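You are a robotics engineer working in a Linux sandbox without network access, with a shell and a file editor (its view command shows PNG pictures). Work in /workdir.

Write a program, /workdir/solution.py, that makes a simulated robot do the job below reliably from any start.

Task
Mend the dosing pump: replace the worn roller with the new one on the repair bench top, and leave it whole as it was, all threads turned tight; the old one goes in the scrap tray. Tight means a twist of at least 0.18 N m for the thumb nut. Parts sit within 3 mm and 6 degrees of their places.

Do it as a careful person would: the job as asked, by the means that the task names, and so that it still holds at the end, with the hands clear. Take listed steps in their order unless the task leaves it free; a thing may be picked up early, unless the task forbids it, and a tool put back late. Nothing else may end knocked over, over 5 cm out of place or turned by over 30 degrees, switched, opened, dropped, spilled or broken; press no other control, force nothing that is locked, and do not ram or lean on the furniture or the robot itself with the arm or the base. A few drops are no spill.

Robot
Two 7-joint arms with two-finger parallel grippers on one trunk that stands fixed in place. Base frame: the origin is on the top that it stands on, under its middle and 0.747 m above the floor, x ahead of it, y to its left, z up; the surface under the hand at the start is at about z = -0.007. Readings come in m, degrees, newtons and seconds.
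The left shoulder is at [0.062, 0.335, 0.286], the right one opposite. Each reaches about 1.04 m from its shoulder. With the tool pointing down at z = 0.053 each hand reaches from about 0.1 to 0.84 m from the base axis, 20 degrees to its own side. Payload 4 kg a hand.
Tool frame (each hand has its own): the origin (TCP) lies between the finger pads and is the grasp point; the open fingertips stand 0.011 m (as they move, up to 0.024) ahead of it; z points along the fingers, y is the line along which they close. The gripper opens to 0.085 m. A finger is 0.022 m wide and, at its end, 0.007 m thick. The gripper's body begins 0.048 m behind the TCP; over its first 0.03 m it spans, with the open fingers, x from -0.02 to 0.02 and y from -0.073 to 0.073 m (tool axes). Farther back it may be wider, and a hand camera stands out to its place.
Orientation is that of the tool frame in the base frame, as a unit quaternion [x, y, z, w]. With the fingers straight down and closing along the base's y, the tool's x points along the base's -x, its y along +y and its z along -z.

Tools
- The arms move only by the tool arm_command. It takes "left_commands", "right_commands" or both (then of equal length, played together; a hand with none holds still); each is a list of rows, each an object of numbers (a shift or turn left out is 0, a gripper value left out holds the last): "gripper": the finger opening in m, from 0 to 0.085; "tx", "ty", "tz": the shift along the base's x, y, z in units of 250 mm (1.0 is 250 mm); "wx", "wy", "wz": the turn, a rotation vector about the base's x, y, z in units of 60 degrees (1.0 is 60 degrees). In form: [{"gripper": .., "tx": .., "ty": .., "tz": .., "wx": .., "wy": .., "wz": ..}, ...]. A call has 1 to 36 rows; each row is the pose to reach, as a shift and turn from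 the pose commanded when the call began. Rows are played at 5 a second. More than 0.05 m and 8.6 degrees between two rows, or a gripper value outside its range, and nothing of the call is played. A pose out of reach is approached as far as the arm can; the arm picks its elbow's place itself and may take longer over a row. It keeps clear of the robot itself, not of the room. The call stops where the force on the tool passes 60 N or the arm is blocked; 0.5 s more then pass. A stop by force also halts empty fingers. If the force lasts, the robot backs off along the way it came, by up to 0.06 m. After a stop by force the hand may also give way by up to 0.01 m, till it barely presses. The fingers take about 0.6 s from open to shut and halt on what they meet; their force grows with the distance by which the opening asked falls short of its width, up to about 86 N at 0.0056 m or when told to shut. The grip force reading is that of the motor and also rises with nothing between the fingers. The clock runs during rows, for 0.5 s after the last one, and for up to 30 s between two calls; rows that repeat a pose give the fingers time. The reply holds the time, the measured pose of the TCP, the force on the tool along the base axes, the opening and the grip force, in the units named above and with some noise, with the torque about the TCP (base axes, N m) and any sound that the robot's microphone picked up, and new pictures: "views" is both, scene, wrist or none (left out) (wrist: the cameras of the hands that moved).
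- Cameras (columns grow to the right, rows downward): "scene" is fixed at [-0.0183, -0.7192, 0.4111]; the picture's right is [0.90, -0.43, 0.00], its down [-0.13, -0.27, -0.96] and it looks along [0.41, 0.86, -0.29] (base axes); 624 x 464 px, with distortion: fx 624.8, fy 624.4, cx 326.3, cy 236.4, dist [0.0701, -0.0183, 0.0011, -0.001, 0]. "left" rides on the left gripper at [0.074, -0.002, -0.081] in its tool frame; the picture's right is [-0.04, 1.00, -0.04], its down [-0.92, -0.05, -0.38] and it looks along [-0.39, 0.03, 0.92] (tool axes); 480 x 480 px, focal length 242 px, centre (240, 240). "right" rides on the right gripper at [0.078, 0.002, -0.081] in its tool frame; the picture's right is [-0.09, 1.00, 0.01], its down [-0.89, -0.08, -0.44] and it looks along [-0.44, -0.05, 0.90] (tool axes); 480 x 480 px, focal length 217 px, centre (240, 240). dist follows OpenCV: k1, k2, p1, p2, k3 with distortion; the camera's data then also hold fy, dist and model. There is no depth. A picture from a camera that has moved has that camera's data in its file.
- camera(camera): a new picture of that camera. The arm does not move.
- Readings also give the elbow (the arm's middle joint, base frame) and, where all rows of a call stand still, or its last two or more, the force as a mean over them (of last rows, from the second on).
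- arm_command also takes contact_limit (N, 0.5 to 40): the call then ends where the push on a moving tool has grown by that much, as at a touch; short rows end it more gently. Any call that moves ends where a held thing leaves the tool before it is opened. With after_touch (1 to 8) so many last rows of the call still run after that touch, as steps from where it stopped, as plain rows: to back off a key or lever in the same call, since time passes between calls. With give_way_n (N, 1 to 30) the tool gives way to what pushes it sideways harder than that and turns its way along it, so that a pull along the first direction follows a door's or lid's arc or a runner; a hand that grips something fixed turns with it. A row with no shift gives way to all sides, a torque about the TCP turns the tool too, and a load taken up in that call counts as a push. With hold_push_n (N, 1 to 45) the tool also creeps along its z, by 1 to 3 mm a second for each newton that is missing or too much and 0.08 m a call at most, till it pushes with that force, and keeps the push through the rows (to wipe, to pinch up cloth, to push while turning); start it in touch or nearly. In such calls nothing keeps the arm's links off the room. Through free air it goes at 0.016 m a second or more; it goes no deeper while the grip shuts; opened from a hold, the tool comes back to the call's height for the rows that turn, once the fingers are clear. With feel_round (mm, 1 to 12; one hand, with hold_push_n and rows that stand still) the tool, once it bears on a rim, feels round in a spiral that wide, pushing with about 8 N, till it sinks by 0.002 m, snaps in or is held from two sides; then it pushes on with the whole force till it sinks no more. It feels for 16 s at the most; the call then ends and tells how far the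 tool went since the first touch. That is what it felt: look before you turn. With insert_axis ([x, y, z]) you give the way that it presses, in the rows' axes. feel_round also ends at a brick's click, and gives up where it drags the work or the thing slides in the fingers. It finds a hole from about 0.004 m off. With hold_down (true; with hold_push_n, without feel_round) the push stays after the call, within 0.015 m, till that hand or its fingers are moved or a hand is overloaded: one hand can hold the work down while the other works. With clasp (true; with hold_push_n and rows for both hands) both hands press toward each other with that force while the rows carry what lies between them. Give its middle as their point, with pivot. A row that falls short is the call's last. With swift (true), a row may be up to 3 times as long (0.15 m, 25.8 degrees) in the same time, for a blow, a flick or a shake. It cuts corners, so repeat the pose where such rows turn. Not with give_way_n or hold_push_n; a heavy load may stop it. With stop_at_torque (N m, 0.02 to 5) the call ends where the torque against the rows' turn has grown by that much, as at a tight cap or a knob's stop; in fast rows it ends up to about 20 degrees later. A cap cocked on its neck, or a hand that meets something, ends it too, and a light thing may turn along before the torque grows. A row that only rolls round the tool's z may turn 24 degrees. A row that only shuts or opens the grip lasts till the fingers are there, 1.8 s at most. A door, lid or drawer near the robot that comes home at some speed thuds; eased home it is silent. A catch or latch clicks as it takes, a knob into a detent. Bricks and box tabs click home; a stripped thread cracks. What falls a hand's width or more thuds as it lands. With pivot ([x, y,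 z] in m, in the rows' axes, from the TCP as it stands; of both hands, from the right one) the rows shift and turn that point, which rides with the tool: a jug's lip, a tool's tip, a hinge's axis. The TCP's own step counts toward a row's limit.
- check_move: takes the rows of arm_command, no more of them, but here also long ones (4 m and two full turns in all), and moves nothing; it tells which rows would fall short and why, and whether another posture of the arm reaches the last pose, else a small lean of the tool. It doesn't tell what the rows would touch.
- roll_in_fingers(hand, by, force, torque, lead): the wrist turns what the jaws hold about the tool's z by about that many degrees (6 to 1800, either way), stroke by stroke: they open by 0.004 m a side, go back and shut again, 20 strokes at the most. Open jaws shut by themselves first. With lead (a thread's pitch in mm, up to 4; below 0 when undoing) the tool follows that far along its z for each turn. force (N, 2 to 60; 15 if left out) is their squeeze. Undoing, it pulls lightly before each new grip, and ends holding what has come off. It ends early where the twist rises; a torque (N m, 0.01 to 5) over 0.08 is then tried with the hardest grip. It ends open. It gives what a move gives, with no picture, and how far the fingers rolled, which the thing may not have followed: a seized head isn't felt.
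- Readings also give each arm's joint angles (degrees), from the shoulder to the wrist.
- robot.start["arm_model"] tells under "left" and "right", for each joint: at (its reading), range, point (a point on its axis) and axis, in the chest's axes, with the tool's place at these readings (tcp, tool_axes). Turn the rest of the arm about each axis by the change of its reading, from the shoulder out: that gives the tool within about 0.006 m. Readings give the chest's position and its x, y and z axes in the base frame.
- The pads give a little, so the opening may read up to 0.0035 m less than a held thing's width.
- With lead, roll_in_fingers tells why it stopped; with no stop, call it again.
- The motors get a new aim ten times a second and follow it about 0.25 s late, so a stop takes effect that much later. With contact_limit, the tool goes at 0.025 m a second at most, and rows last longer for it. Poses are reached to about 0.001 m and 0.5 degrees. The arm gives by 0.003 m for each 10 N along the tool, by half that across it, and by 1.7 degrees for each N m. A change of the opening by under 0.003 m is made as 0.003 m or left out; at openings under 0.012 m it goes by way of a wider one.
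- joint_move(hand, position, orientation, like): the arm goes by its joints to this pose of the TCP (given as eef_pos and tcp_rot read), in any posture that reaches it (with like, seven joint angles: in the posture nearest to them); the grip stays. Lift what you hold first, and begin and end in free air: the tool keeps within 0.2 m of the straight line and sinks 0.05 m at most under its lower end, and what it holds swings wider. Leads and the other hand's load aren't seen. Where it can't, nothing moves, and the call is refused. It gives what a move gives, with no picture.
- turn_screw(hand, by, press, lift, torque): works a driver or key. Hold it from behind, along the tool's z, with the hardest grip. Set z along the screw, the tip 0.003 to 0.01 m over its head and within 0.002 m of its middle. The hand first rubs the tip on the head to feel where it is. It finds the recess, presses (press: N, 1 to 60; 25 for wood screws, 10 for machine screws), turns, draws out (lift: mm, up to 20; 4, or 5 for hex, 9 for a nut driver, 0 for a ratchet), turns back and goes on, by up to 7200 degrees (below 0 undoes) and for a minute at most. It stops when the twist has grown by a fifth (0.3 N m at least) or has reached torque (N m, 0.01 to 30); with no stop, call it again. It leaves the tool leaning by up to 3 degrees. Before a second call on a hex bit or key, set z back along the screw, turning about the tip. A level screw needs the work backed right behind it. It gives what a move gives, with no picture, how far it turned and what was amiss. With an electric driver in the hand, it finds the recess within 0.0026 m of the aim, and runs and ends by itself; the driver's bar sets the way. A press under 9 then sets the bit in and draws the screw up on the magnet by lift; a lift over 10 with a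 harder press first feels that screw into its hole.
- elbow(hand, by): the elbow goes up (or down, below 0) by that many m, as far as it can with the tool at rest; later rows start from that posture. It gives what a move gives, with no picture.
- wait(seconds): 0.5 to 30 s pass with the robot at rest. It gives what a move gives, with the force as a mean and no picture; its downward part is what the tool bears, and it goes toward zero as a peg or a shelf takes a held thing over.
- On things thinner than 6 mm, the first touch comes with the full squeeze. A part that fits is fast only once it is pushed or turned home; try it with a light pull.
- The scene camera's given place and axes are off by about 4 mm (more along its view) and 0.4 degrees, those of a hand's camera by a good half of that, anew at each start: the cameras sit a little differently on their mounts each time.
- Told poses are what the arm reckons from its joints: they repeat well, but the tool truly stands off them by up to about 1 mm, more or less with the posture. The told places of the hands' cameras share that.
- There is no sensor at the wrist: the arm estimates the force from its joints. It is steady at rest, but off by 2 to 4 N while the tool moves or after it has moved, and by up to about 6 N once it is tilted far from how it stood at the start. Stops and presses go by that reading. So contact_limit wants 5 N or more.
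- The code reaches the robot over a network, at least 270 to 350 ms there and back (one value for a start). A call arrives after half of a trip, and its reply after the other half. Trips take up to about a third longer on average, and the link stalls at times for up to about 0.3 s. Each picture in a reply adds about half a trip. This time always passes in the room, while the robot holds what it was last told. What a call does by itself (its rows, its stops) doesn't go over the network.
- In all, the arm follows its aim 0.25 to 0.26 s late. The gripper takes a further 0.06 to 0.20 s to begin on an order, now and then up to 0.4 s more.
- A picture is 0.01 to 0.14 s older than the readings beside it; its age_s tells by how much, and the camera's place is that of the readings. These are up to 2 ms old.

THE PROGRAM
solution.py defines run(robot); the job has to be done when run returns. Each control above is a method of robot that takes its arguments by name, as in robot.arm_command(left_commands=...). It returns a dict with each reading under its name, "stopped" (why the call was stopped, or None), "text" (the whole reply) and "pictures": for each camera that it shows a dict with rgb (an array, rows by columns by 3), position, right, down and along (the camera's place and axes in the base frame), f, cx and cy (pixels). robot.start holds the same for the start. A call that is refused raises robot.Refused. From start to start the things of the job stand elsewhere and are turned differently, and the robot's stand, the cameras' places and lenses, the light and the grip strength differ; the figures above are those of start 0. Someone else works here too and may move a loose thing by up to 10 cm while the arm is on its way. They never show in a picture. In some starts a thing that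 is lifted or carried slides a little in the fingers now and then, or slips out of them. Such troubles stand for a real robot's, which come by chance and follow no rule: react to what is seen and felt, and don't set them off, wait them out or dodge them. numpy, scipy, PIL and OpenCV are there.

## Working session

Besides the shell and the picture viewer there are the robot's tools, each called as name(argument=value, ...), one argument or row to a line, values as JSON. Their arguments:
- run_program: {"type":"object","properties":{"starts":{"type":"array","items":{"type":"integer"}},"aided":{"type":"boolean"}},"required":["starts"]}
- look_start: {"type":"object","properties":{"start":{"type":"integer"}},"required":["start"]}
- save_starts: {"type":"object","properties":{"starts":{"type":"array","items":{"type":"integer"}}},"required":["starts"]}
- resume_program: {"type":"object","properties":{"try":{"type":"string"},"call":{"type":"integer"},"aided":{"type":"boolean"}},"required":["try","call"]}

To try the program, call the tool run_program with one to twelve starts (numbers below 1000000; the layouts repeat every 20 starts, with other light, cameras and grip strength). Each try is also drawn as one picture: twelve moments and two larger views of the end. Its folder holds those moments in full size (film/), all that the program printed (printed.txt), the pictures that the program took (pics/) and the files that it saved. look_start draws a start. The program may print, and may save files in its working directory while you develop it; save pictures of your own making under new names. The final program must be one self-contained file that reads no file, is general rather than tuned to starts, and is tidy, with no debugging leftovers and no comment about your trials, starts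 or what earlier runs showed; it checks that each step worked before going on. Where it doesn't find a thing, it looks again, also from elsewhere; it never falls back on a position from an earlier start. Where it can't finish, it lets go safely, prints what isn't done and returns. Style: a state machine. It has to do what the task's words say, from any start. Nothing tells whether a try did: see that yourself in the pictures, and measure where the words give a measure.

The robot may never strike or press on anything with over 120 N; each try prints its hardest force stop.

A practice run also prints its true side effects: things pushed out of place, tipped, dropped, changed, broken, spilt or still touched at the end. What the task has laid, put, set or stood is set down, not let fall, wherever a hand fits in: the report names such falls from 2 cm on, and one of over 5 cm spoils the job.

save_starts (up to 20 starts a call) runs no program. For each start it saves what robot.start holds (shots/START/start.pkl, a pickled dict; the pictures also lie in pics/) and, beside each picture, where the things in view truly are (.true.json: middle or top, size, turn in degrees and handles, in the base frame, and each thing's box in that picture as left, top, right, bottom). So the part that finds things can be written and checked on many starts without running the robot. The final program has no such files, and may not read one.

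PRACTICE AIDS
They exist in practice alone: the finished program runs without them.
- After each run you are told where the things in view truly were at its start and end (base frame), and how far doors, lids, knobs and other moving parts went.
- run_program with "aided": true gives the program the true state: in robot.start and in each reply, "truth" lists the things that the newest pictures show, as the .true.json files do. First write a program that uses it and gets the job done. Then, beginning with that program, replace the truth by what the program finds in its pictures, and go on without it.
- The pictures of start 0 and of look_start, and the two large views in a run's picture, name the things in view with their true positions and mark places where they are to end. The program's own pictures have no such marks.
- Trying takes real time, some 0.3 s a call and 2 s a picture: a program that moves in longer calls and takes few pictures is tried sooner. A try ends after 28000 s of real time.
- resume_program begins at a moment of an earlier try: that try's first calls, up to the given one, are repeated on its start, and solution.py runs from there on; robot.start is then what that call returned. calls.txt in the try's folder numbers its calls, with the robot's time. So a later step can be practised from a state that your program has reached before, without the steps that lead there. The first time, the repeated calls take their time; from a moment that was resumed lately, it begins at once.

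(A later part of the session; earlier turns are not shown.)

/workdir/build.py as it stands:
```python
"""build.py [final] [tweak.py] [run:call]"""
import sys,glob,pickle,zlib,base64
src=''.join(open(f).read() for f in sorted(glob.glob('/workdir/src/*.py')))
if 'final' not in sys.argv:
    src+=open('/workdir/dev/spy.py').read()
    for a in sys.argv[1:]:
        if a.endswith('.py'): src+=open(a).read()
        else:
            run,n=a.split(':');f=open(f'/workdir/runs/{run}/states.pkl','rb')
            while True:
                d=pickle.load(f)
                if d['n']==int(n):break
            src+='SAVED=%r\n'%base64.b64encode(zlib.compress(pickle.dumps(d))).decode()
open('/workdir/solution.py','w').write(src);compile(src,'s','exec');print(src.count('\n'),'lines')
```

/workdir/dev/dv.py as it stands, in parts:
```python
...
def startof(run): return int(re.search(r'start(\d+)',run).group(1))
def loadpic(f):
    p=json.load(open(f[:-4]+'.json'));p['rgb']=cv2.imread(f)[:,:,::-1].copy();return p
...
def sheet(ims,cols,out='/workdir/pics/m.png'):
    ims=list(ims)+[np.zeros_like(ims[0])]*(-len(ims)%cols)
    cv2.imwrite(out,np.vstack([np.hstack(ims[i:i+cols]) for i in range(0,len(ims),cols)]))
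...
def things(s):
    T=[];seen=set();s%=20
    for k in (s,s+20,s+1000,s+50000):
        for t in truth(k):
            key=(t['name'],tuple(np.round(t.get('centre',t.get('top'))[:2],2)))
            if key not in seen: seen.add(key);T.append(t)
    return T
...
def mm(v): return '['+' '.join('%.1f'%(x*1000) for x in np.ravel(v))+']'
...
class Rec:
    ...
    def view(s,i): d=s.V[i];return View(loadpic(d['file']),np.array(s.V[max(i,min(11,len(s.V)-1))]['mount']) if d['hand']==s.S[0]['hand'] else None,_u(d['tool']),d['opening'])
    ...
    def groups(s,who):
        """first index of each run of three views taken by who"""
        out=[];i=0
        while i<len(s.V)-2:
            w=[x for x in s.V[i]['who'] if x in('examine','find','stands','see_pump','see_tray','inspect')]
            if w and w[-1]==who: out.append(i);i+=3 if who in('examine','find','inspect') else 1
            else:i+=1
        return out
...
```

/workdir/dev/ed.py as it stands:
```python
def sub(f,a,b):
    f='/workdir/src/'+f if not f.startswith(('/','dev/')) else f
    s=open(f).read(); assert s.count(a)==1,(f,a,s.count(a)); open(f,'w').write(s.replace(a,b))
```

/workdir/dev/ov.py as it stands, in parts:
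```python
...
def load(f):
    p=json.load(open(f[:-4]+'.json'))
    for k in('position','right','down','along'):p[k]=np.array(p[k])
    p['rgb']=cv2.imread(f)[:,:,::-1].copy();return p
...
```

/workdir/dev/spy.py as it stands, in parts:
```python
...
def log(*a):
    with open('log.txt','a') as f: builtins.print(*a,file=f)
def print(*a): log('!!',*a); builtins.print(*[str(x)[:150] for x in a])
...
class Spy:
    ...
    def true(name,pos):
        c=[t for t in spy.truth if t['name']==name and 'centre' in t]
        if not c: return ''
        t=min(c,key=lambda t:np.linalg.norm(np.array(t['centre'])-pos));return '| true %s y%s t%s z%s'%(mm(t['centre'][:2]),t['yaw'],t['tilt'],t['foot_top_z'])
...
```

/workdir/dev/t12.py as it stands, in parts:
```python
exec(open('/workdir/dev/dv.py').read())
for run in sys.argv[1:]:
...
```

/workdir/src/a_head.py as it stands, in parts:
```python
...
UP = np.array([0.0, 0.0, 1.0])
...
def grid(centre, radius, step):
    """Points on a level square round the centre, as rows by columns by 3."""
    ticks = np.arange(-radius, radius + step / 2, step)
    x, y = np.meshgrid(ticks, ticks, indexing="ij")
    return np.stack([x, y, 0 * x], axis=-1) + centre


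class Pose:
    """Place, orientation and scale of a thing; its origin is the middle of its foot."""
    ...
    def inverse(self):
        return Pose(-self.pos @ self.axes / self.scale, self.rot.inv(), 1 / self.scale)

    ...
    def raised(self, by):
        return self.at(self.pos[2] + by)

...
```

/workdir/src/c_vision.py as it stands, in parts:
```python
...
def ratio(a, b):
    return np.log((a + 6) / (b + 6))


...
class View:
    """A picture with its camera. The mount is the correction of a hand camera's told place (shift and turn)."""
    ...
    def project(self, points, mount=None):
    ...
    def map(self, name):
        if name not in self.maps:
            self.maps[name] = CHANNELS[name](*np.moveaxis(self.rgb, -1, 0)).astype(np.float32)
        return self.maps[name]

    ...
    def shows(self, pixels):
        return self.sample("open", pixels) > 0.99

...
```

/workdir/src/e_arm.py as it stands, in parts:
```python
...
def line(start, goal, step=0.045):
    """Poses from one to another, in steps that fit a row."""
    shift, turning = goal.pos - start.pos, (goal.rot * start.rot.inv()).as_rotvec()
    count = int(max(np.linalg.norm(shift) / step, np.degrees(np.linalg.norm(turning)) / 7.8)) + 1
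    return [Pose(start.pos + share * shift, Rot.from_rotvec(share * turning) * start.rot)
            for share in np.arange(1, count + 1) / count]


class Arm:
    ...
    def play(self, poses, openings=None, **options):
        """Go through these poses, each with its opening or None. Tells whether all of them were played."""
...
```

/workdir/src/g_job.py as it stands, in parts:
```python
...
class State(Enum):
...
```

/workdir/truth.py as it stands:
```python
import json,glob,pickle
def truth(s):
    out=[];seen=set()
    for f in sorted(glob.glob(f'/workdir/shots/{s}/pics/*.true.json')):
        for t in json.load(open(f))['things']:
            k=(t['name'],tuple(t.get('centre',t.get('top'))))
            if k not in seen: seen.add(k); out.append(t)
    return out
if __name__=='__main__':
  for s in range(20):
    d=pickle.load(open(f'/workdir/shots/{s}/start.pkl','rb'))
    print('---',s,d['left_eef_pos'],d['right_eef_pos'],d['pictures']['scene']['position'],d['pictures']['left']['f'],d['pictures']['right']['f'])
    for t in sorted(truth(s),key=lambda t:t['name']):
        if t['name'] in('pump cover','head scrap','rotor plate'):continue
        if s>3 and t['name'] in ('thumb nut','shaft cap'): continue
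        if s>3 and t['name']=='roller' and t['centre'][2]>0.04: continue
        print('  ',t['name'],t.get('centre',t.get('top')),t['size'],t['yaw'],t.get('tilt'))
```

View /workdir/runs/023_start25/film.png

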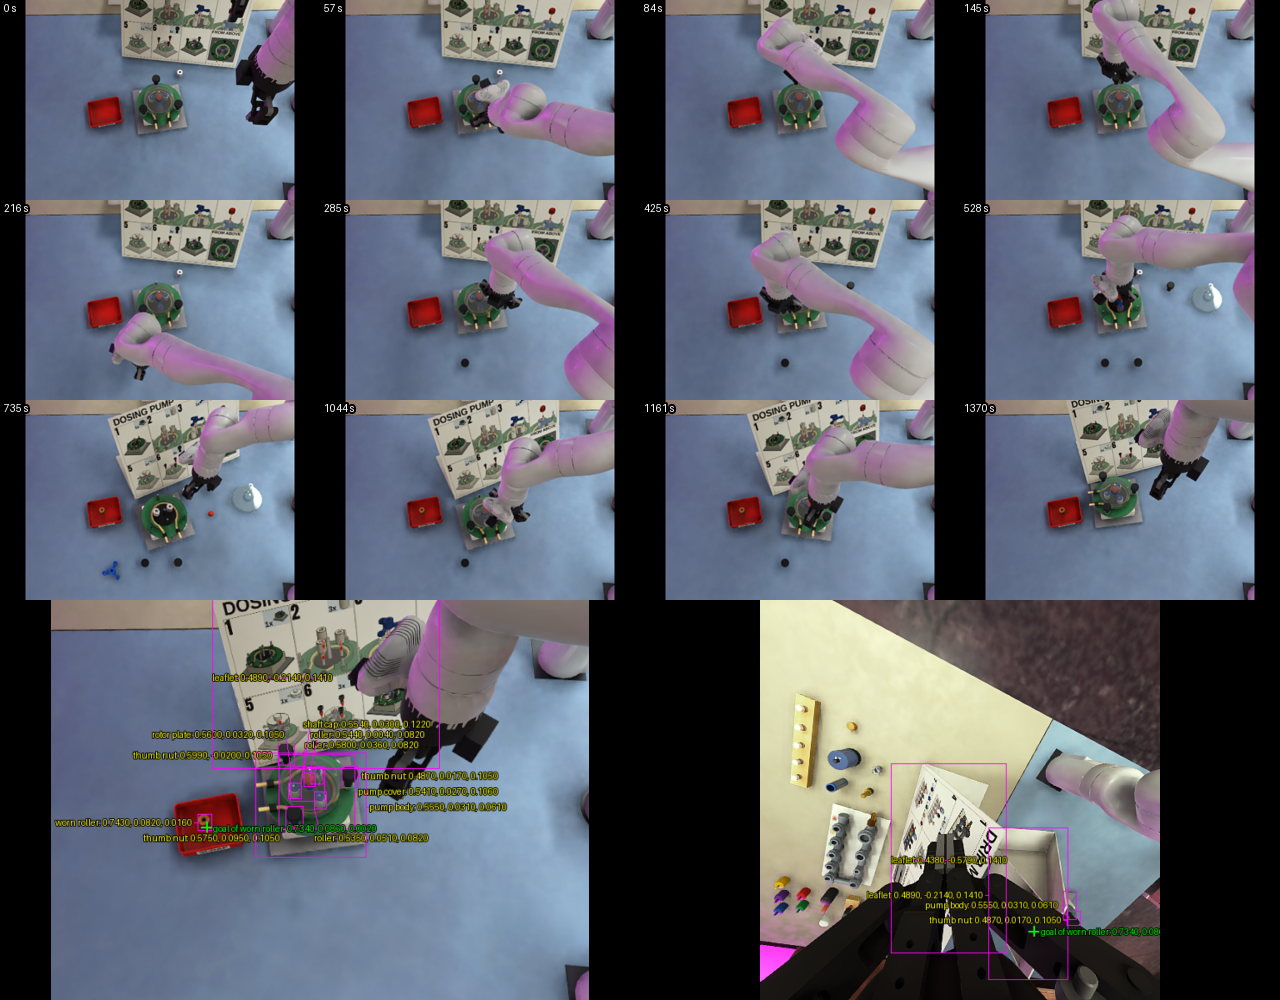

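```bash
cd /workdir && grep -H "heard: pop" runs/*/log.txt | cut -c6-150; python3 - <<'E'
import glob,json,re,numpy as np
H={}
for f in glob.glob('/workdir/shots/*/pics/*.true.json'):
    s=int(f.split('/')[3]);j=json.load(open(f));T=j if isinstance(j,list) else j.get('things',j)
    for t in T:
        if 'foot_top_z' in t: H.setdefault(t['name'],{}).setdefault(s%20,set()).add(round(t['foot_top_z'][1]-t['foot_top_z'][0],3))
for n,d in H.items():
    m=max(max(v) for v in d.values())
    if m>0.1: print(n,m,{k:(min(v),max(v)) for k,v in sorted(d.items())} if n=='leaflet' else '')
E
```

```text
008_start0/log.txt:r lift t=544.4/802 [288.3, -125.4, 144.3] h5.7 p0.3 r0.1 w16.8 gf65 F [0.9, 0.4, 2.4] Tz -0.11 q [61, 14, 23, 126, -8, 40, -26
008_start6/log.txt:l lift t=609.6/920 [534.1, 11.8, 148.9] h-81.6 p-0.1 r-0.4 w18.0 gf34 F [1.0, 0.5, 2.2] Tz 0.06 q [61, 52, 56, 74, -43, 75, 77
013_start40/log.txt:  130 feel<draw_off 5 t496 [286.8 -127.0 136.1] h42.7 p0 w16.8 g60 F[-2 -0 -3] T-0.25  heard: pop
013_start41/log.txt:  130 feel<draw_off 5 t521 [550.4 -6.8 132.8] h-35.0 p-0 w16.4 g40 F[-1 1 -1] T-0.12  heard: pop
013_start41/log.txt:  212 feel<fit 2 t693 [549.8 -7.2 149.7] h-34.9 p-0 w16.0 g42 F[0 0 -3] T-0.17  heard: pop
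013_start41/log.txt:  233 feel<fit 2 t736 [549.7 -7.6 149.4] h-35.0 p0 w16.0 g41 F[0 1 -2] T0.00  heard: pop
017_start44/log.txt:  139 feel<draw_off 5 t534 [311.4 -103.4 145.9] h43.1 p0 w17.9 g75 F[-2 -2 -2] T0.17 q47,17,6,120,-3,42,4 e1  heard: pop
020_start42/log.txt:  153 pull<hold_down 3 t558 [408.1 -33.8 150.9] h33.1 p-0 w17.5 g58 F[0 -1 -1] T0.27 q49,35,4,88,-3,57,-76 e-1  heard: pop
021_start42/log.txt:  155 pull<hold_down 2 t560 [407.4 -33.1 145.0] h33.0 p-0 w17.5 g58 F[-0 -2 -2] T0.19 q49,35,4,89,-3,56,-76 e-1  heard: pop
022_start43/log.txt:  148 pull<hold_down 2 t540 [303.1 -101.8 130.3] h-36.0 p0 w16.8 g94 F[-1 -1 -0] T-0.05 q54,19,13,122,-7,39,-72 e2  heard: po
022_start48/log.txt:  153 pull<hold_down 2 t565 [478.3 -13.5 128.4] h-42.3 p0 w16.0 g94 F[-1 3 -1] T0.05 q63,45,46,86,-34,64,-52 e13  heard: pop
022_start56/log.txt:  156 pull<hold_down 2 t537 [414.1 -99.3 142.4] h-46.0 p-0 w16.0 g93 F[-2 -2 1] T0.06 q53,28,29,106,-17,50,-62 e7  heard: pop
023_start25/log.txt:  141 hold_down 36 t537 [647.7 -172.4 307.3] h-71.0 p-31 w0.0 g69 F[-0 -2 2] T-0.22 q2,48,6,41,-35,99,-72 e-7 stopped in row 
023_start25/log.txt:  151 hold_down 3 t570 [617.9 -1.0 122.4] h-58.2 p-33 w0.0 g74 F[24 -32 33] T0.45 q17,65,2,41,-33,88,-68 e-9  heard: pop
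023_start25/log.txt:  163 pull<hold_down 2 t582 [530.4 74.2 151.9] h50.9 p-0 w17.6 g87 F[-4 4 -1] T0.00 q24,38,-6,82,4,59,-82 e2  heard: pop
023_start26/log.txt:  154 pull<hold_down 2 t557 [535.2 12.2 155.9] h46.0 p0 w18.0 g88 F[-1 2 -1] T0.03 q22,45,-23,71,18,67,-92 e6  heard: pop
023_start27/log.txt:  150 pull<hold_down 2 t543 [502.5 -11.0 132.7] h41.8 p-0 w15.9 g83 F[0 -0 1] T-0.11 q28,44,-17,76,14,62,-89 e5  heard: pop
023_start29/log.txt:  153 pull<hold_down 2 t557 [555.2 26.0 145.2] h48.0 p-0 w16.8 g69 F[0 -1 0] T0.13 q24,46,-15,70,11,66,-87 e4  heard: pop
023_start31/log.txt:  157 pull<hold_down 2 t568 [525.2 95.6 148.2] h53.0 p-0 w16.4 g39 F[0 -1 1] T0.27 q23,37,-6,84,4,59,-83 e2  heard: pop
023_start35/log.txt:  152 pull<hold_down 2 t542 [496.3 -97.2 143.9] h-51.2 p0 w17.3 g33 F[-2 1 2] T-0.20 q58,42,51,92,-36,63,-49 e14  heard: pop
leaflet 0.285 {0: (0.262, 0.262), 1: (0.248, 0.248), 2: (0.271, 0.271), 3: (0.279, 0.279), 4: (0.256, 0.256), 5: (0.285, 0.285), 6: (0.254, 0.254), 7: (0.252, 0.252), 8: (0.279, 0.279), 9: (0.276, 0.276), 10: (0.26, 0.26), 11: (0.269, 0.269), 12: (0.257, 0.257), 13: (0.257, 0.257), 14: (0.252, 0.252), 15: (0.252, 0.252), 16: (0.254, 0.254), 17: (0.249, 0.249), 18: (0.263, 0.263), 19: (0.255, 0.255)}
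pump body 0.127 
```

```bash
cd /workdir && cat > /tmp/a.py <<'E'
exec(open('/workdir/dev/dv.py').read())
R=Rec('023_start27');g=R.groups('see_tray')[:3]
job=R.job(g[0]);print(mm(job.tray))
V=[R.view(i) for i in g]
ims=[np.ascontiguousarray(v.rgb[:,:,::-1].astype(np.uint8)) for v in V]+[np.repeat((255*v.map('red')).astype(np.uint8)[...,None],3,-1) for v in V]
for v,im in zip(V,ims):
    cv2.circle(im,tuple(v.project(job.tray).astype(int).tolist()),5,(0,255,255),2)
sheet([cv2.resize(i,(400,400)) for i in ims],3)
E
python3 /tmp/a.py
```

```text
[695.6 62.0 -5.7]
```

View /workdir/pics/m.png

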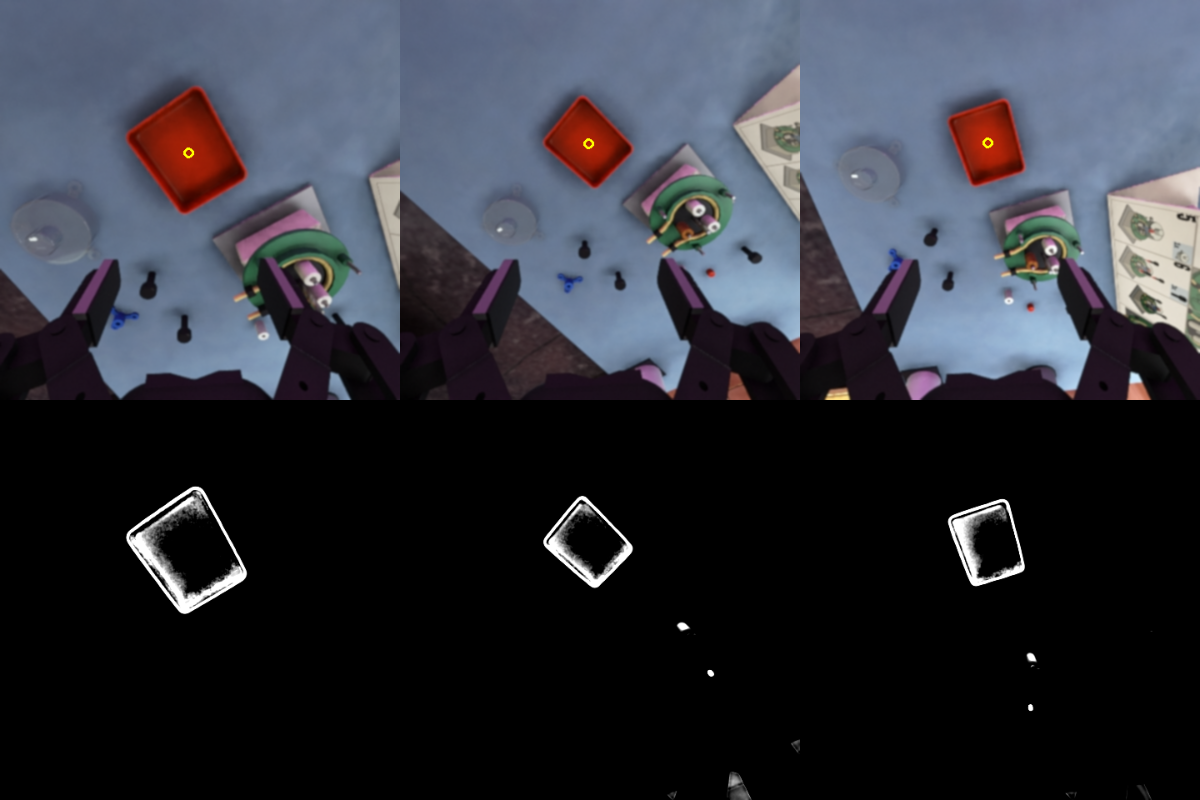

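```bash
cd /workdir && cat truth.py; ls shots | tr '\n' ' '; cat > dev/t13.py <<'E'
exec(open('/workdir/dev/dv.py').read())
rows=[]
fs=[(int(f.split('/')[3]),f) for f in glob.glob('/workdir/shots/*/pics/000_*.png')]
for r in glob.glob('/workdir/runs/*'):
    fs+=[(startof(r),f) for f in sorted(glob.glob(r+'/pics/*.png'))[:7]]
TR={}
for s,f in fs:
    if s%20 not in TR: TR[s%20]=np.array([t for t in things(s) if t['name']=='head scrap'][0]['top'])
    v=View(loadpic(f));px=v.project(grid(TR[s%20]+0.015*UP,0.025,0.005).reshape(-1,3))
    if not v.shows(px).all(): continue
    c=v.rgb[px[:,1].astype(int),px[:,0].astype(int)];m=np.median(c,0)
    if m[0]<1.3*m[1] or m[0]<1.2*m[2] or m[0]<45: continue
    r,g,b=m;rows.append((r,g,b,(g-b)/(r-min(g,b)),ratio(r,max(g,b)),ratio(g,b)-0.4*ratio(r,g),s))
A=np.array(rows);print(len(A));print(np.percentile(A[:,:6],[0,1,5,50,95,99,100],axis=0))
for k in (3,4): print(A[np.argsort(A[:,k])][[0,1,2,3,-4,-3,-2,-1]])
E
python3 dev/t13.py
```

```text
import json,glob,pickle
def truth(s):
    out=[];seen=set()
    for f in sorted(glob.glob(f'/workdir/shots/{s}/pics/*.true.json')):
        for t in json.load(open(f))['things']:
            k=(t['name'],tuple(t.get('centre',t.get('top'))))
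            if k not in seen: seen.add(k); out.append(t)
    return out
if __name__=='__main__':
  for s in range(20):
    d=pickle.load(open(f'/workdir/shots/{s}/start.pkl','rb'))
    print('---',s,d['left_eef_pos'],d['right_eef_pos'],d['pictures']['scene']['position'],d['pictures']['left']['f'],d['pictures']['right']['f'])
    for t in sorted(truth(s),key=lambda t:t['name']):
        if t['name'] in('pump cover','head scrap','rotor plate'):continue
        if s>3 and t['name'] in ('thumb nut','shaft cap'): continue
        if s>3 and t['name']=='roller' and t['centre'][2]>0.04: continue
        print('  ',t['name'],t.get('centre',t.get('top')),t['size'],t['yaw'],t.get('tilt'))
0 1 10 1004 1019 11 12 13 14 15 16 17 18 19 2 20 21 22 23 24 25 26 27 28 29 3 4 5 50004 50019 6 7 777705 8 9 999991 999992 999993 999994 999995 Traceback (most recent call last):
  File "/workdir/dev/t13.py", line 8, in <module>
    if s%20 not in TR: TR[s%20]=np.array([t for t in things(s) if t['name']=='head scrap'][0]['top'])
                                         ~~~~~~~~~~~~~~~~~~~~~~~~~~~~~~~~~~~~~~~~~~~~~~~~~^^^
IndexError: list index out of range
```

```bash
cd /workdir && python3 - <<'E'
exec(open('/workdir/dev/ed.py').read())
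sub('dev/t13.py',"    if s%20 not in TR: TR[s%20]=np.array([t for t in things(s) if t['name']=='head scrap'][0]['top'])\n","""    if s%20 not in TR: TR[s%20]=np.array(([t.get('top',t.get('centre')) for t in things(s) if 'scrap' in t['name']]+[(9,9,9)])[0])\n""")
E
python3 dev/t13.py
```

```text
346
[[ 56.08  11.62   0.61  -0.27   0.37  -1.33]
 [ 85.02  12.51   1.39  -0.2    0.55  -1.27]
 [106.36  15.     4.23  -0.11   1.12  -1.12]
 [143.62  22.87  21.37   0.01   1.57  -0.59]
 [189.71  40.95  39.18   0.14   1.82   0.34]
 [204.45  52.74  56.82   0.16   1.99   0.61]
 [229.13  68.54  79.55   0.18   2.09   0.92]]
[[ 56.08  29.61  36.69  -0.27   0.37  -0.4    7.  ]
 [ 56.08  29.61  36.69  -0.27   0.37  -0.4    7.  ]
 [138.87  62.13  79.55  -0.23   0.53  -0.53  48.  ]
 [138.87  62.13  79.55  -0.23   0.53  -0.53  48.  ]
 [117.8   20.26   1.85   0.16   1.55   0.59   2.  ]
 [145.39  25.43   2.76   0.16   1.57   0.65  27.  ]
 [154.68  39.41  17.26   0.16   1.26   0.16  19.  ]
 [137.85  24.69   0.61   0.18   1.54   0.92  10.  ]]
[[ 56.08  29.61  36.69  -0.27   0.37  -0.4    7.  ]
 [ 56.08  29.61  36.69  -0.27   0.37  -0.4    7.  ]
 [138.87  62.13  79.55  -0.23   0.53  -0.53  48.  ]
 [138.87  62.13  79.55  -0.23   0.53  -0.53  48.  ]
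 [185.35  15.49  18.43  -0.02   2.06  -1.    42.  ]
 [181.35  14.5   17.54  -0.02   2.07  -1.02  42.  ]
 [184.52  15.06  17.76  -0.02   2.08  -1.    42.  ]
 [177.9   14.99  16.71  -0.01   2.09  -0.95  42.  ]]
```

```bash
cd /workdir && grep -B1 "# GRIP_ON_PUMP shaft cap" runs/022_start56/log.txt runs/023_start31/log.txt; cat > dev/x2.py <<'E'
def print(*a): log('!!',*a)
def tweak(job,spy):
    def unsnap():
        arm=job.arm;start=arm.aim
        arm.play(line(arm.aim,arm.aim.raised(0.003),0.002));base=arm.aim
        for ax in 'xyz':
            for a in ((1,2,4) if ax!='z' else (3,8)):
                for s in (1,-1):
                    piv=Pose((0,0,0.02));g=base*piv*Pose((0,0,0),Rot.from_euler(ax,s*a,degrees=True))*piv.inverse()
                    log('rock',ax,s*a);arm.play([base,g,g])
                    if 'pop' in arm.heard: return State.END
            arm.play([base])
        return State.END
    job.unsnap=unsnap
E
```

```text
runs/022_start56/log.txt-# NEXT_STEP cover call 132 real 682
runs/022_start56/log.txt:# GRIP_ON_PUMP shaft cap call 132 real 682
--
runs/023_start31/log.txt-# NEXT_STEP cover call 135 real 822
runs/023_start31/log.txt:# GRIP_ON_PUMP shaft cap call 135 real 822
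```

```bash
cd /workdir && python3 build.py dev/x2.py 022_start56:132
```

```text
1664 lines
```

resume_program(
  try="022_start56",
  call=132,
  aided=true,
)

```text
start 56: the program ran to its end; ended at 533 s after 25 calls; force stops 0; side effects: head clip is still touched; picture: runs/024_start56/film.png
truly, at the start (base frame, m): roller middle [0.577, 0.109, 0.003], turned 142.0 degrees; roller middle [0.436, -0.085, 0.066], turned 6.0 degrees; roller middle [0.393, -0.089, 0.066], turned 6.0 degrees; rotor plate middle [0.416, -0.106, 0.086], turned 6.0 degrees; pump cover middle [0.414, -0.088, 0.088], turned 6.0 degrees; shaft cap middle [0.416, -0.099, 0.102], turned 6.0 degrees; thumb nut middle [0.409, -0.039, 0.088], turned -141.0 degrees; thumb nut middle [0.366, -0.136, 0.087], turned 6.0 degrees; thumb nut middle [0.472, -0.124, 0.087], turned 6.0 degrees; worn roller middle [0.418, -0.124, 0.066], turned 6.0 degrees; head scrap top [0.203, -0.098, -0.005], turned -24.0 degrees; leaflet middle [0.306, 0.13, 0.118], turned -1.0 degrees; pump body middle [0.416, -0.101, 0.047], turned 6.0 degrees; scrap tray middle [0.203, -0.098, 0.005], turned -24.0 degrees
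truly, at the end (base frame, m): roller middle [0.577, 0.109, 0.003], turned 142.0 degrees; roller middle [0.435, -0.085, 0.066], turned 6.0 degrees; roller middle [0.393, -0.089, 0.066], turned 6.0 degrees; rotor plate middle [0.416, -0.106, 0.086], turned 6.0 degrees; pump cover middle [0.675, -0.32, 0.017], turned -27.0 degrees; shaft cap middle [0.415, -0.099, 0.102], turned -1.0 degrees; thumb nut middle [0.551, -0.25, 0.011], turned 103.0 degrees; thumb nut middle [0.45, -0.301, 0.011], turned -108.0 degrees; thumb nut middle [0.611, -0.16, 0.011], turned -94.0 degrees; worn roller middle [0.418, -0.124, 0.066], turned 6.0 degrees; head scrap top [0.203, -0.098, -0.005], turned -24.0 degrees; pump body middle [0.416, -0.101, 0.047], turned 6.0 degrees; scrap tray middle [0.203, -0.098, 0.005], turned -24.0 degrees; leaflet middle [0.306, 0.13, 0.118], turned -1.0 degrees; leaflet middle [0.421, 0.533, 0.118], turned -172.0 degrees
```

```bash
cd /workdir && cut -c1-150 runs/024*/log.txt | tail -42
```

```text
  134 PIC right
 = pump [415.1 -99.0 -9.4] y6.33 s0.9659 [0.0 0.0 0.0] [-0.3 1.2 0.9] | true [416.0 -101.0] y6.0 t0 z[-0.009, 0.104]
  135 travel<straddle 13 t502 [414.9 -98.6 147.2] h-46.4 p-0 w30.7 g0 F[-0 -2 -0] T0.01 q53,28,29,106,-17,51,-63 e7 
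  136 feel<straddle<grip_on_pump 2 t504 [415.2 -99.3 121.6] h-46.3 p-0 w30.7 g0 F[0 -1 2] T-0.04 q52,30,28,107,-19,47,-61 e7 
  137 grip<squeeze<grip_on_pump 1 t505 [415.1 -99.4 122.0] h-46.3 p-0 w16.0 g93 F[-2 -2 1] T-0.01 q52,30,28,107,-19,47,-61 e7 
  138 unsnap 2 t506 [415.1 -99.4 122.1] h-46.3 p-0 w16.0 g93 F[0 -0 -8] T-0.02 q52,30,28,107,-19,47,-61 e7 
rock x 1
  139 unsnap 3 t508 [414.8 -99.6 122.1] h-46.3 p-0 w16.0 g93 F[-0 -2 -9] T-0.02 q52,30,28,108,-19,46,-60 e7 
rock x -1
  140 unsnap 3 t509 [415.3 -99.1 122.1] h-46.2 p0 w16.0 g93 F[-1 -1 -9] T0.06 q52,31,28,107,-18,48,-62 e7 
rock x 2
  141 unsnap 3 t511 [414.4 -99.5 122.4] h-46.2 p0 w16.0 g93 F[0 -0 -9] T0.05 q52,29,28,109,-19,44,-60 e7 
rock x -2
  142 unsnap 3 t512 [415.6 -98.8 122.4] h-46.2 p0 w16.0 g92 F[0 -2 -10] T0.05 q53,31,28,106,-18,49,-62 e7 
rock x 4
  143 unsnap 3 t514 [414.1 -100.0 122.4] h-46.1 p0 w16.0 g93 F[-2 -2 -8] T0.02 q52,28,27,111,-20,42,-59 e6 
rock x -4
  144 unsnap 3 t515 [416.2 -98.1 122.6] h-45.9 p0 w16.0 g92 F[-2 -3 -8] T0.03 q52,32,28,104,-17,52,-62 e7 
  145 unsnap 1 t516 [415.3 -99.2 122.8] h-46.0 p0 w16.0 g92 F[-1 -3 -4] T-0.01 q52,30,28,107,-18,47,-61 e7 
rock y 1
  146 unsnap 3 t518 [415.0 -99.1 122.8] h-46.1 p1 w16.0 g93 F[-1 -2 -6] T0.03 q53,30,28,107,-18,47,-62 e7 
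rock y -1
  147 unsnap 3 t519 [415.4 -99.5 122.8] h-46.1 p-0 w16.0 g93 F[-0 -1 -5] T0.02 q52,30,27,107,-19,47,-60 e6 
rock y 2
  148 unsnap 3 t520 [414.7 -98.9 122.8] h-46.1 p2 w16.0 g93 F[2 -3 -9] T-0.05 q54,30,29,108,-17,46,-63 e7 
rock y -2
  149 unsnap 3 t522 [415.6 -99.7 122.6] h-46.1 p-1 w16.0 g93 F[0 -2 -8] T-0.06 q50,30,27,107,-20,48,-60 e6 
rock y 4
  150 unsnap 3 t523 [414.1 -98.4 122.7] h-46.1 p4 w16.0 g93 F[1 -3 -8] T0.10 q56,30,30,108,-15,45,-66 e8 
rock y -4
  151 unsnap 3 t525 [416.2 -100.3 122.8] h-45.9 p-4 w16.0 g93 F[-2 -1 -6] T0.11 q48,30,25,106,-21,49,-57 e5 
  152 unsnap 1 t526 [415.0 -98.9 122.9] h-46.4 p-1 w16.0 g92 F[2 -1 -6] T0.07 q51,30,27,107,-19,47,-61 e6 
rock z 3
  153 unsnap 3 t528 [415.0 -98.9 122.9] h-49.2 p-0 w16.0 g93 F[0 -2 -5] T-0.04 q52,30,28,107,-19,47,-64 e7 
rock z -3
  154 unsnap 3 t529 [415.0 -98.9 122.8] h-43.3 p-0 w16.0 g92 F[2 -1 -6] T-0.09 q51,30,26,107,-18,47,-59 e6 
rock z 8
  155 unsnap 3 t530 [415.0 -98.9 122.9] h-54.4 p-0 w16.0 g93 F[2 -1 -6] T0.02 q53,30,29,107,-20,48,-68 e7 
rock z -8
  156 unsnap 3 t532 [414.9 -98.9 122.9] h-38.5 p-0 w16.0 g92 F[1 -2 -7] T0.00 q51,30,26,107,-18,47,-54 e6 
  157 unsnap 1 t533 [415.0 -98.8 122.9] h-46.2 p-0 w16.0 g93 F[0 0 -6] T0.07 q52,30,28,107,-19,48,-60 e7 
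!! Not done: the shaft cap is not upright on the bench; the rotor plate is not upright on the bench; the worn roller is not in the scrap tray; the rol
```

```bash
cd /workdir && grep -E "^ = (pump|top)" runs/023_start26/log.txt | head -5 | cut -c1-150; awk '/# GRIP_ON_PUMP cover/{c=1} /# GRIP_ON_PUMP shaft/{c=0} /# SEEK cover/{c=1} /# SEEK thumb/{c=0} c' runs/023_start26/log.txt | grep -v "PIC\|^#\|look" | sed -E 's/ q[-0-9,]+ e[-0-9]+//' | cut -c1-140 | head -60
```

```text
 = pump [535.1 12.7 -0.3] y-171.80 s1.0710 [-0.5 -0.6 0.2] [-0.0 -0.1 3.2] | true [534.0 14.0] y-172.0 t0 z[-0.004, 0.122]
 = pump [535.2 12.7 -3.5] y-171.94 s1.0814 [-0.2 0.1 0.6] [-0.2 0.7 2.3] | true [534.0 14.0] y-172.0 t0 z[-0.004, 0.122]
 = top 133.3 | true [536.0 0.0] y-172.0 t0 z[0.076, 0.133]
 = pump [535.2 12.7 -3.8] y-171.99 s1.0806 [-0.1 0.2 0.7] [-0.2 0.5 2.7] | true [534.0 14.0] y-172.0 t0 z[-0.004, 0.122]
 = pump [534.9 12.8 -3.8] y-171.99 s1.0806 [-0.1 0.2 0.7] [-0.2 0.5 2.7] | true [534.0 14.0] y-172.0 t0 z[-0.004, 0.122]
 = pump [535.1 12.6 -3.8] y-171.97 s1.0806 [0.0 0.0 0.0] [-0.2 0.5 2.7] | true [534.0 14.0] y-172.0 t0 z[-0.004, 0.122]
  121 travel<straddle 4 t495 [534.8 12.5 165.0] h-34.2 p-0 w50.4 g0 F[-0 0 -2] T-0.08 
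  122 feel<straddle<grip_on_pump 2 t497 [535.2 12.9 139.9] h-34.2 p-0 w50.4 g1 F[-0 -0 1] T0.08 
  123 grip<squeeze<grip_on_pump 1 t498 [535.2 12.7 140.4] h-34.2 p-0 w36.0 g51 F[-0 0 1] T0.10 
  124 feel<draw_off 5 t500 [535.2 12.4 148.0] h-34.2 p-0 w36.0 g52 F[-0 2 -5] T-0.11 
  125 feel<draw_off 8 t502 [535.6 12.3 170.4] h-34.2 p-0 w36.0 g52 F[-1 0 -4] T-0.15 
  126 travel<lay 12 t506 [250.1 -39.6 83.8] h-63.5 p0 w36.0 g51 F[1 1 -3] T-0.02 
  127 feel<touch<lay 1 t507 [250.0 -39.9 66.1] h-63.3 p0 w36.0 g52 F[-1 1 -1] T0.10 
  128 feel<touch<lay 16 t510 [250.2 -40.4 60.5] h-63.4 p-0 w36.0 g51 F[-0 2 -1] T0.04 TOUCH8
  129 grip<let_go<lay 1 t511 [250.2 -40.6 60.5] h-63.5 p-0 w48.1 g0 F[0 1 -0] T0.04 
  130 let_go<lay 3 t513 [250.0 -39.8 86.2] h-63.5 p0 w48.1 g0 F[0 0 -3] T-0.16 
 = part cover True ASTRAY [250.4 -40.4 -4.5] y158.9 t0 ax147 | true [245.0 -52.0] y159.0 t0 z[-0.004, 0.054]
 = part cover True BENCH [250.1 -40.2 -4.7] y159.0 t0 ax136 | true [245.0 -52.0] y159.0 t0 z[-0.004, 0.054]
  245 travel<straddle 5 t749 [249.9 -40.3 83.9] h-63.3 p0 w50.4 g0 F[1 1 -2] T0.12 
  246 feel<straddle<pick_up 2 t751 [250.0 -40.0 59.2] h-63.3 p0 w50.4 g0 F[0 1 0] T0.06 
  247 grip<squeeze<pick_up 1 t753 [249.9 -40.0 59.4] h-63.3 p0 w36.0 g51 F[-0 1 0] T0.02 
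  248 pick_up 3 t754 [250.4 -40.5 80.1] h-63.3 p0 w36.0 g51 F[-0 0 -5] T-0.06 
  249 travel<fit 12 t758 [535.3 13.6 211.8] h-34.4 p-0 w36.0 g51 F[-1 1 -3] T-0.01 
  250 feel<fit 3 t761 [534.6 13.2 165.9] h-34.6 p-0 w36.0 g50 F[1 1 -1] T0.08 
  251 feel<work_in<fit 22 t762 [534.6 13.4 163.4] h-34.6 p-0 w36.0 g51 F[1 1 -1] T0.17 TOUCH4
  252 wiggle<work_in<fit 14 t766 [534.6 13.3 162.9] h-34.4 p-0 w36.0 g51 F[0 2 0] T-0.09 
  253 feel<work_in<fit 20 t768 [534.7 13.3 162.7] h-34.6 p-0 w36.0 g51 F[1 1 -0] T0.03 TOUCH4
  254 feel_round<work_in<fit 5 t773 [534.5 13.9 143.3] h-35.3 p0 w36.0 g52 F[-0 2 0] T-0.11 stopped in row 5 (left hand): it sank and bears 
  255 feel<work_in<fit 7 t775 [534.5 13.5 143.3] h-35.4 p0 w36.0 g51 F[-1 2 0] T-0.12 TOUCH4
  256 twist<work_in<fit 36 t777 [534.2 13.9 143.3] h-35.0 p0 w36.0 g51 F[-1 1 -0] T0.05 stopped in row 4 (left hand): the torque grew by the
  257 feel<work_in<fit 7 t778 [534.3 13.8 143.3] h-35.0 p0 w36.0 g51 F[-1 2 0] T0.01 TOUCH4
  258 feel<fit 2 t780 [533.8 14.2 175.4] h-35.0 p0 w36.0 g51 F[1 0 -4] T-0.17 
!! FIT: the cover does not go onto its seat
  259 travel<lay 12 t784 [249.6 -39.8 83.9] h-63.3 p-0 w36.0 g51 F[-0 1 -2] T0.11 
  260 feel<touch<lay 1 t785 [249.5 -40.2 65.5] h-63.3 p-0 w36.0 g51 F[0 1 -1] T0.17 
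  261 feel<touch<lay 16 t787 [250.0 -40.4 63.4] h-63.3 p-0 w36.0 g51 F[-1 2 1] T0.02 TOUCH6
  262 grip<let_go<lay 1 t788 [250.1 -40.3 63.4] h-63.3 p-0 w48.1 g0 F[-0 1 0] T0.00 
  263 let_go<lay 3 t790 [249.8 -40.4 89.0] h-63.3 p0 w48.1 g0 F[1 1 -3] T-0.14 
 = part cover True ASTRAY [250.7 -40.9 -4.7] y160.6 t0 ax146 | true [246.0 -53.0] y161.0 t0 z[-0.004, 0.054]
 = part cover True BENCH [250.7 -41.0 -4.5] y160.6 t0 ax97 | true [246.0 -53.0] y161.0 t0 z[-0.004, 0.054]
  268 travel<straddle 5 t796 [250.7 -40.8 84.1] h-63.3 p-0 w50.0 g0 F[-1 2 -0] T0.16 
  269 feel<straddle<pick_up 2 t798 [250.0 -40.9 59.6] h-63.3 p-0 w50.0 g0 F[-0 1 -0] T0.07 
  270 grip<squeeze<pick_up 1 t800 [250.2 -40.8 60.0] h-63.3 p-0 w36.0 g52 F[-0 2 0] T0.12 
  271 pick_up 3 t801 [251.0 -40.7 79.8] h-63.3 p-0 w36.0 g51 F[0 -0 -3] T0.01 
  272 travel<fit 12 t804 [535.5 13.8 212.3] h-35.9 p0 w36.0 g52 F[-0 -1 -2] T-0.03 
  273 feel<fit 3 t807 [535.0 13.6 164.9] h-35.9 p0 w36.0 g52 F[-0 1 -1] T0.09 
  274 feel<work_in<fit 22 t812 [535.5 13.5 143.2] h-35.9 p0 w36.0 g52 F[1 1 0] T0.05 TOUCH19
  275 wiggle<work_in<fit 14 t815 [534.9 12.9 143.2] h-35.9 p0 w36.0 g52 F[2 2 2] T0.03 
  276 feel<work_in<fit 6 t817 [534.9 13.0 143.2] h-35.9 p0 w36.0 g52 F[-0 2 0] T0.03 TOUCH4
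  277 feel_round<work_in<fit 5 t829 [533.5 13.1 142.6] h-36.7 p1 w36.0 g52 F[1 1 0] T0.07 stopped in row 5 (left hand): it sank and bears ag
  278 feel<work_in<fit 7 t831 [533.9 12.9 142.4] h-36.7 p1 w36.0 g52 F[-0 2 1] T-0.13 TOUCH5
  279 grip<let_go<fit 1 t832 [533.8 12.9 142.4] h-36.7 p1 w48.1 g0 F[0 1 -0] T-0.01 
  280 let_go<fit 3 t834 [533.6 12.1 167.7] h-36.7 p1 w48.1 g0 F[0 1 -2] T0.02 
 = pump [534.7 13.7 -3.8] y-171.93 s1.0806 [0.0 0.0 0.0] [-0.2 0.5 2.7] | true [534.0 15.0] y-172.0 t0 z[-0.004, 0.122]
 = seated cover True [534.7 13.7 76.1] | true [535.0 0.0] y-172.0 t0 z[0.076, 0.133]
```

```bash
cd /workdir && cat > dev/t14.py <<'E'
import glob,re,sys
SEAT={'thumb nut':86,'cover':74,'shaft cap':108,'rotor plate':91,'roller':65,'worn roller':65}
for f in sorted(g for a in sys.argv[1:] for g in glob.glob(f'/workdir/runs/{a}/log.txt')):
    out=[];cur=None
    for l in open(f):
        m=re.match(r'# (\w+) (.*) call',l)
        if m:
            st,part=m.groups()
            if st in('FIT','SET_DOWN'): out.append(('\n    ' if len(out)%40==39 else '')+st[0]+part.split()[-1][:3]+':')
        m=re.search(r'= pump .* s([\d.]+) ',l)
        if m: sc=float(m.group(1))
        m=re.match(r'  \d+ (\S+) \d+ t\d+ \[\S+ \S+ (\S+)\]',l)
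        if not m: continue
        who,z=m.group(1),float(m.group(2))
        if 'squeeze<pick_up' in who: base=z
        elif 'squeeze<grip_on' in who: base=z-SEAT[part]*sc
        elif 'squeeze<unscrew' in who: base=z-SEAT[part]*sc
        elif who.startswith('feel<work_in'): out[-1]+='%.1f,'%(z-base-SEAT[part]*sc)
        elif 'touch<lay' in who and 'TOUCH' in l and st=='SET_DOWN': out[-1]+='%.1f'%(z-base)
    print(f.split('/')[3],' '.join(o.rstrip(',') for o in out))
E
python3 dev/t14.py '013*' '017_start44' '022*' '023*' | cut -c1-330
```

```text
013_start40 Snut:0.8 Snut:0.3 Snut:0.5 Scov:0.1 Scap:-0.5 Spla:-0.4 Frol:0.4 Fpla:0.2 Fcap:2.0 Fcov:0.2 Fnut:-0.6 Fnut:5.2,-0.6 Fnut:4.8,-0.5
013_start41 Snut:2.8 Snut:2.5 Snut:2.6 Scov:0.7 Scap:0.2 Spla:0.2 Frol:-0.1 Fpla:-0.3 Fcap:-0.1 Scap:-0.2 Fcap:5.9,0.0 Scap:-0.5 Fcap:6.2,0.5 Fcov:-0.7 Fnut:-2.8 Fnut:-2.4 Fnut:-2.8
017_start44 Snut:0.6 Snut:0.7 Snut:0.7 Scov:0.3 Scap:-0.1 Spla:-0.2 Srol:-0.1 Frol:0.5 Fpla:0.4 Fcap:1.3 Fcov:-0.1 Fnut:-0.6 Fnut:-0.6 Fnut:5.2,-0.5
022_start43 Snut:2.2 Snut:2.0 Snut:2.0 Scov:0.2 Scap:-0.2 Spla:0.4 Frol:0.4 Fpla:6.5,6.4,6.3,6.0 Spla:-0.4 Fpla:-2.6 Fcap:1.3 Fcov:18.8,18.5,-0.6 Fnut:-2.3 Fnut:-2.0 Fnut:-1.8
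022_start48 Snut:2.3 Snut:1.9 Snut:1.9 Scov:0.0 Scap:-0.2 Spla:-0.4 Frol:0.4 Fpla:22.1,0.3 Fcap:1.2 Fcov:-0.1 Fnut:-2.0 Fnut:-2.1 Fnut:-2.3
022_start51 Snut:1.1 Snut:1.0 Snut:0.7 Scov:0.5
022_start56 Snut:0.8 Snut:0.8 Snut:0.7 Scov:0.4 Scap:0.4 Spla:-0.1 Frol:0.1 Fpla:22.4,-0.1 Fcap:1.5 Fcov:0.0 Fnut:4.4,-1.2 Fnut:-0.9 Fnut:4.7,-0.8
023_start25 Snut:1.5 Snut:1.2 Snut:1.1 Scov:0.7 Scap:2.0 Spla:0.5 Frol:-0.1 Fpla:-0.4 Fcap:0.6 Fcov:-0.6 Fnut:-1.4 Fnut:-1.1 Fnut:-1.4
023_start26 Snut:0.7 Snut:0.4 Snut:0.7 Scov:0.1 Scap:0.1 Spla:0.1 Frol:0.4 Fpla:25.6,-0.0 Fcap:1.4 Fcov:24.0,23.3,3.9,3.9 Scov:4.0 Fcov:3.2,3.2,2.4 Fnut:-0.5 Fnut:-0.5 Fnut:-0.8
023_start27 Snut:1.9 Snut:1.3 Snut:1.7 Scov:0.2 Scap:-0.5 Spla:0.0
023_start29 Snut:2.1 Snut:2.0 Snut:2.1 Scov:0.3 Scap:0.3 Spla:0.2 Frol:0.1 Fpla:-0.2 Fcap:0.8 Fcov:-0.5 Fnut:4.4,-2.0 Fnut:3.9,-2.1 Fnut:-1.7
023_start31 Snut:1.5 Snut:1.2 Snut:1.1 Scov:0.3 Scap:0.3 Spla:0.4 Frol:0.2 Fpla:-0.6 Fcap:0.7 Scap:-1.8 Fcap:0.8 Scap:-2.2 Fcap:1.1 Scap:-2.4 Fcap:0.9 Scap:-2.6 Fcap:0.9 Scap:-3.0 Fcap:1.0 Scap:-2.8 Fcap:1.1
023_start35 Snut:2.9 Snut:2.8 Snut:3.0 Scov:0.2 Scap:0.4 Spla:0.3 Frol:0.1 Fpla:-0.1 Fcap:0.8 Scap:-2.6 Fcap:0.6 Scap:-3.3 Fcap:1.0 Scap:-2.6 Fcap:0.8 Scap:-2.6 Fcap:0.9 Scap:-2.6 Fcap:0.8 Scap:-2.0 Fcap:-1.6
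```

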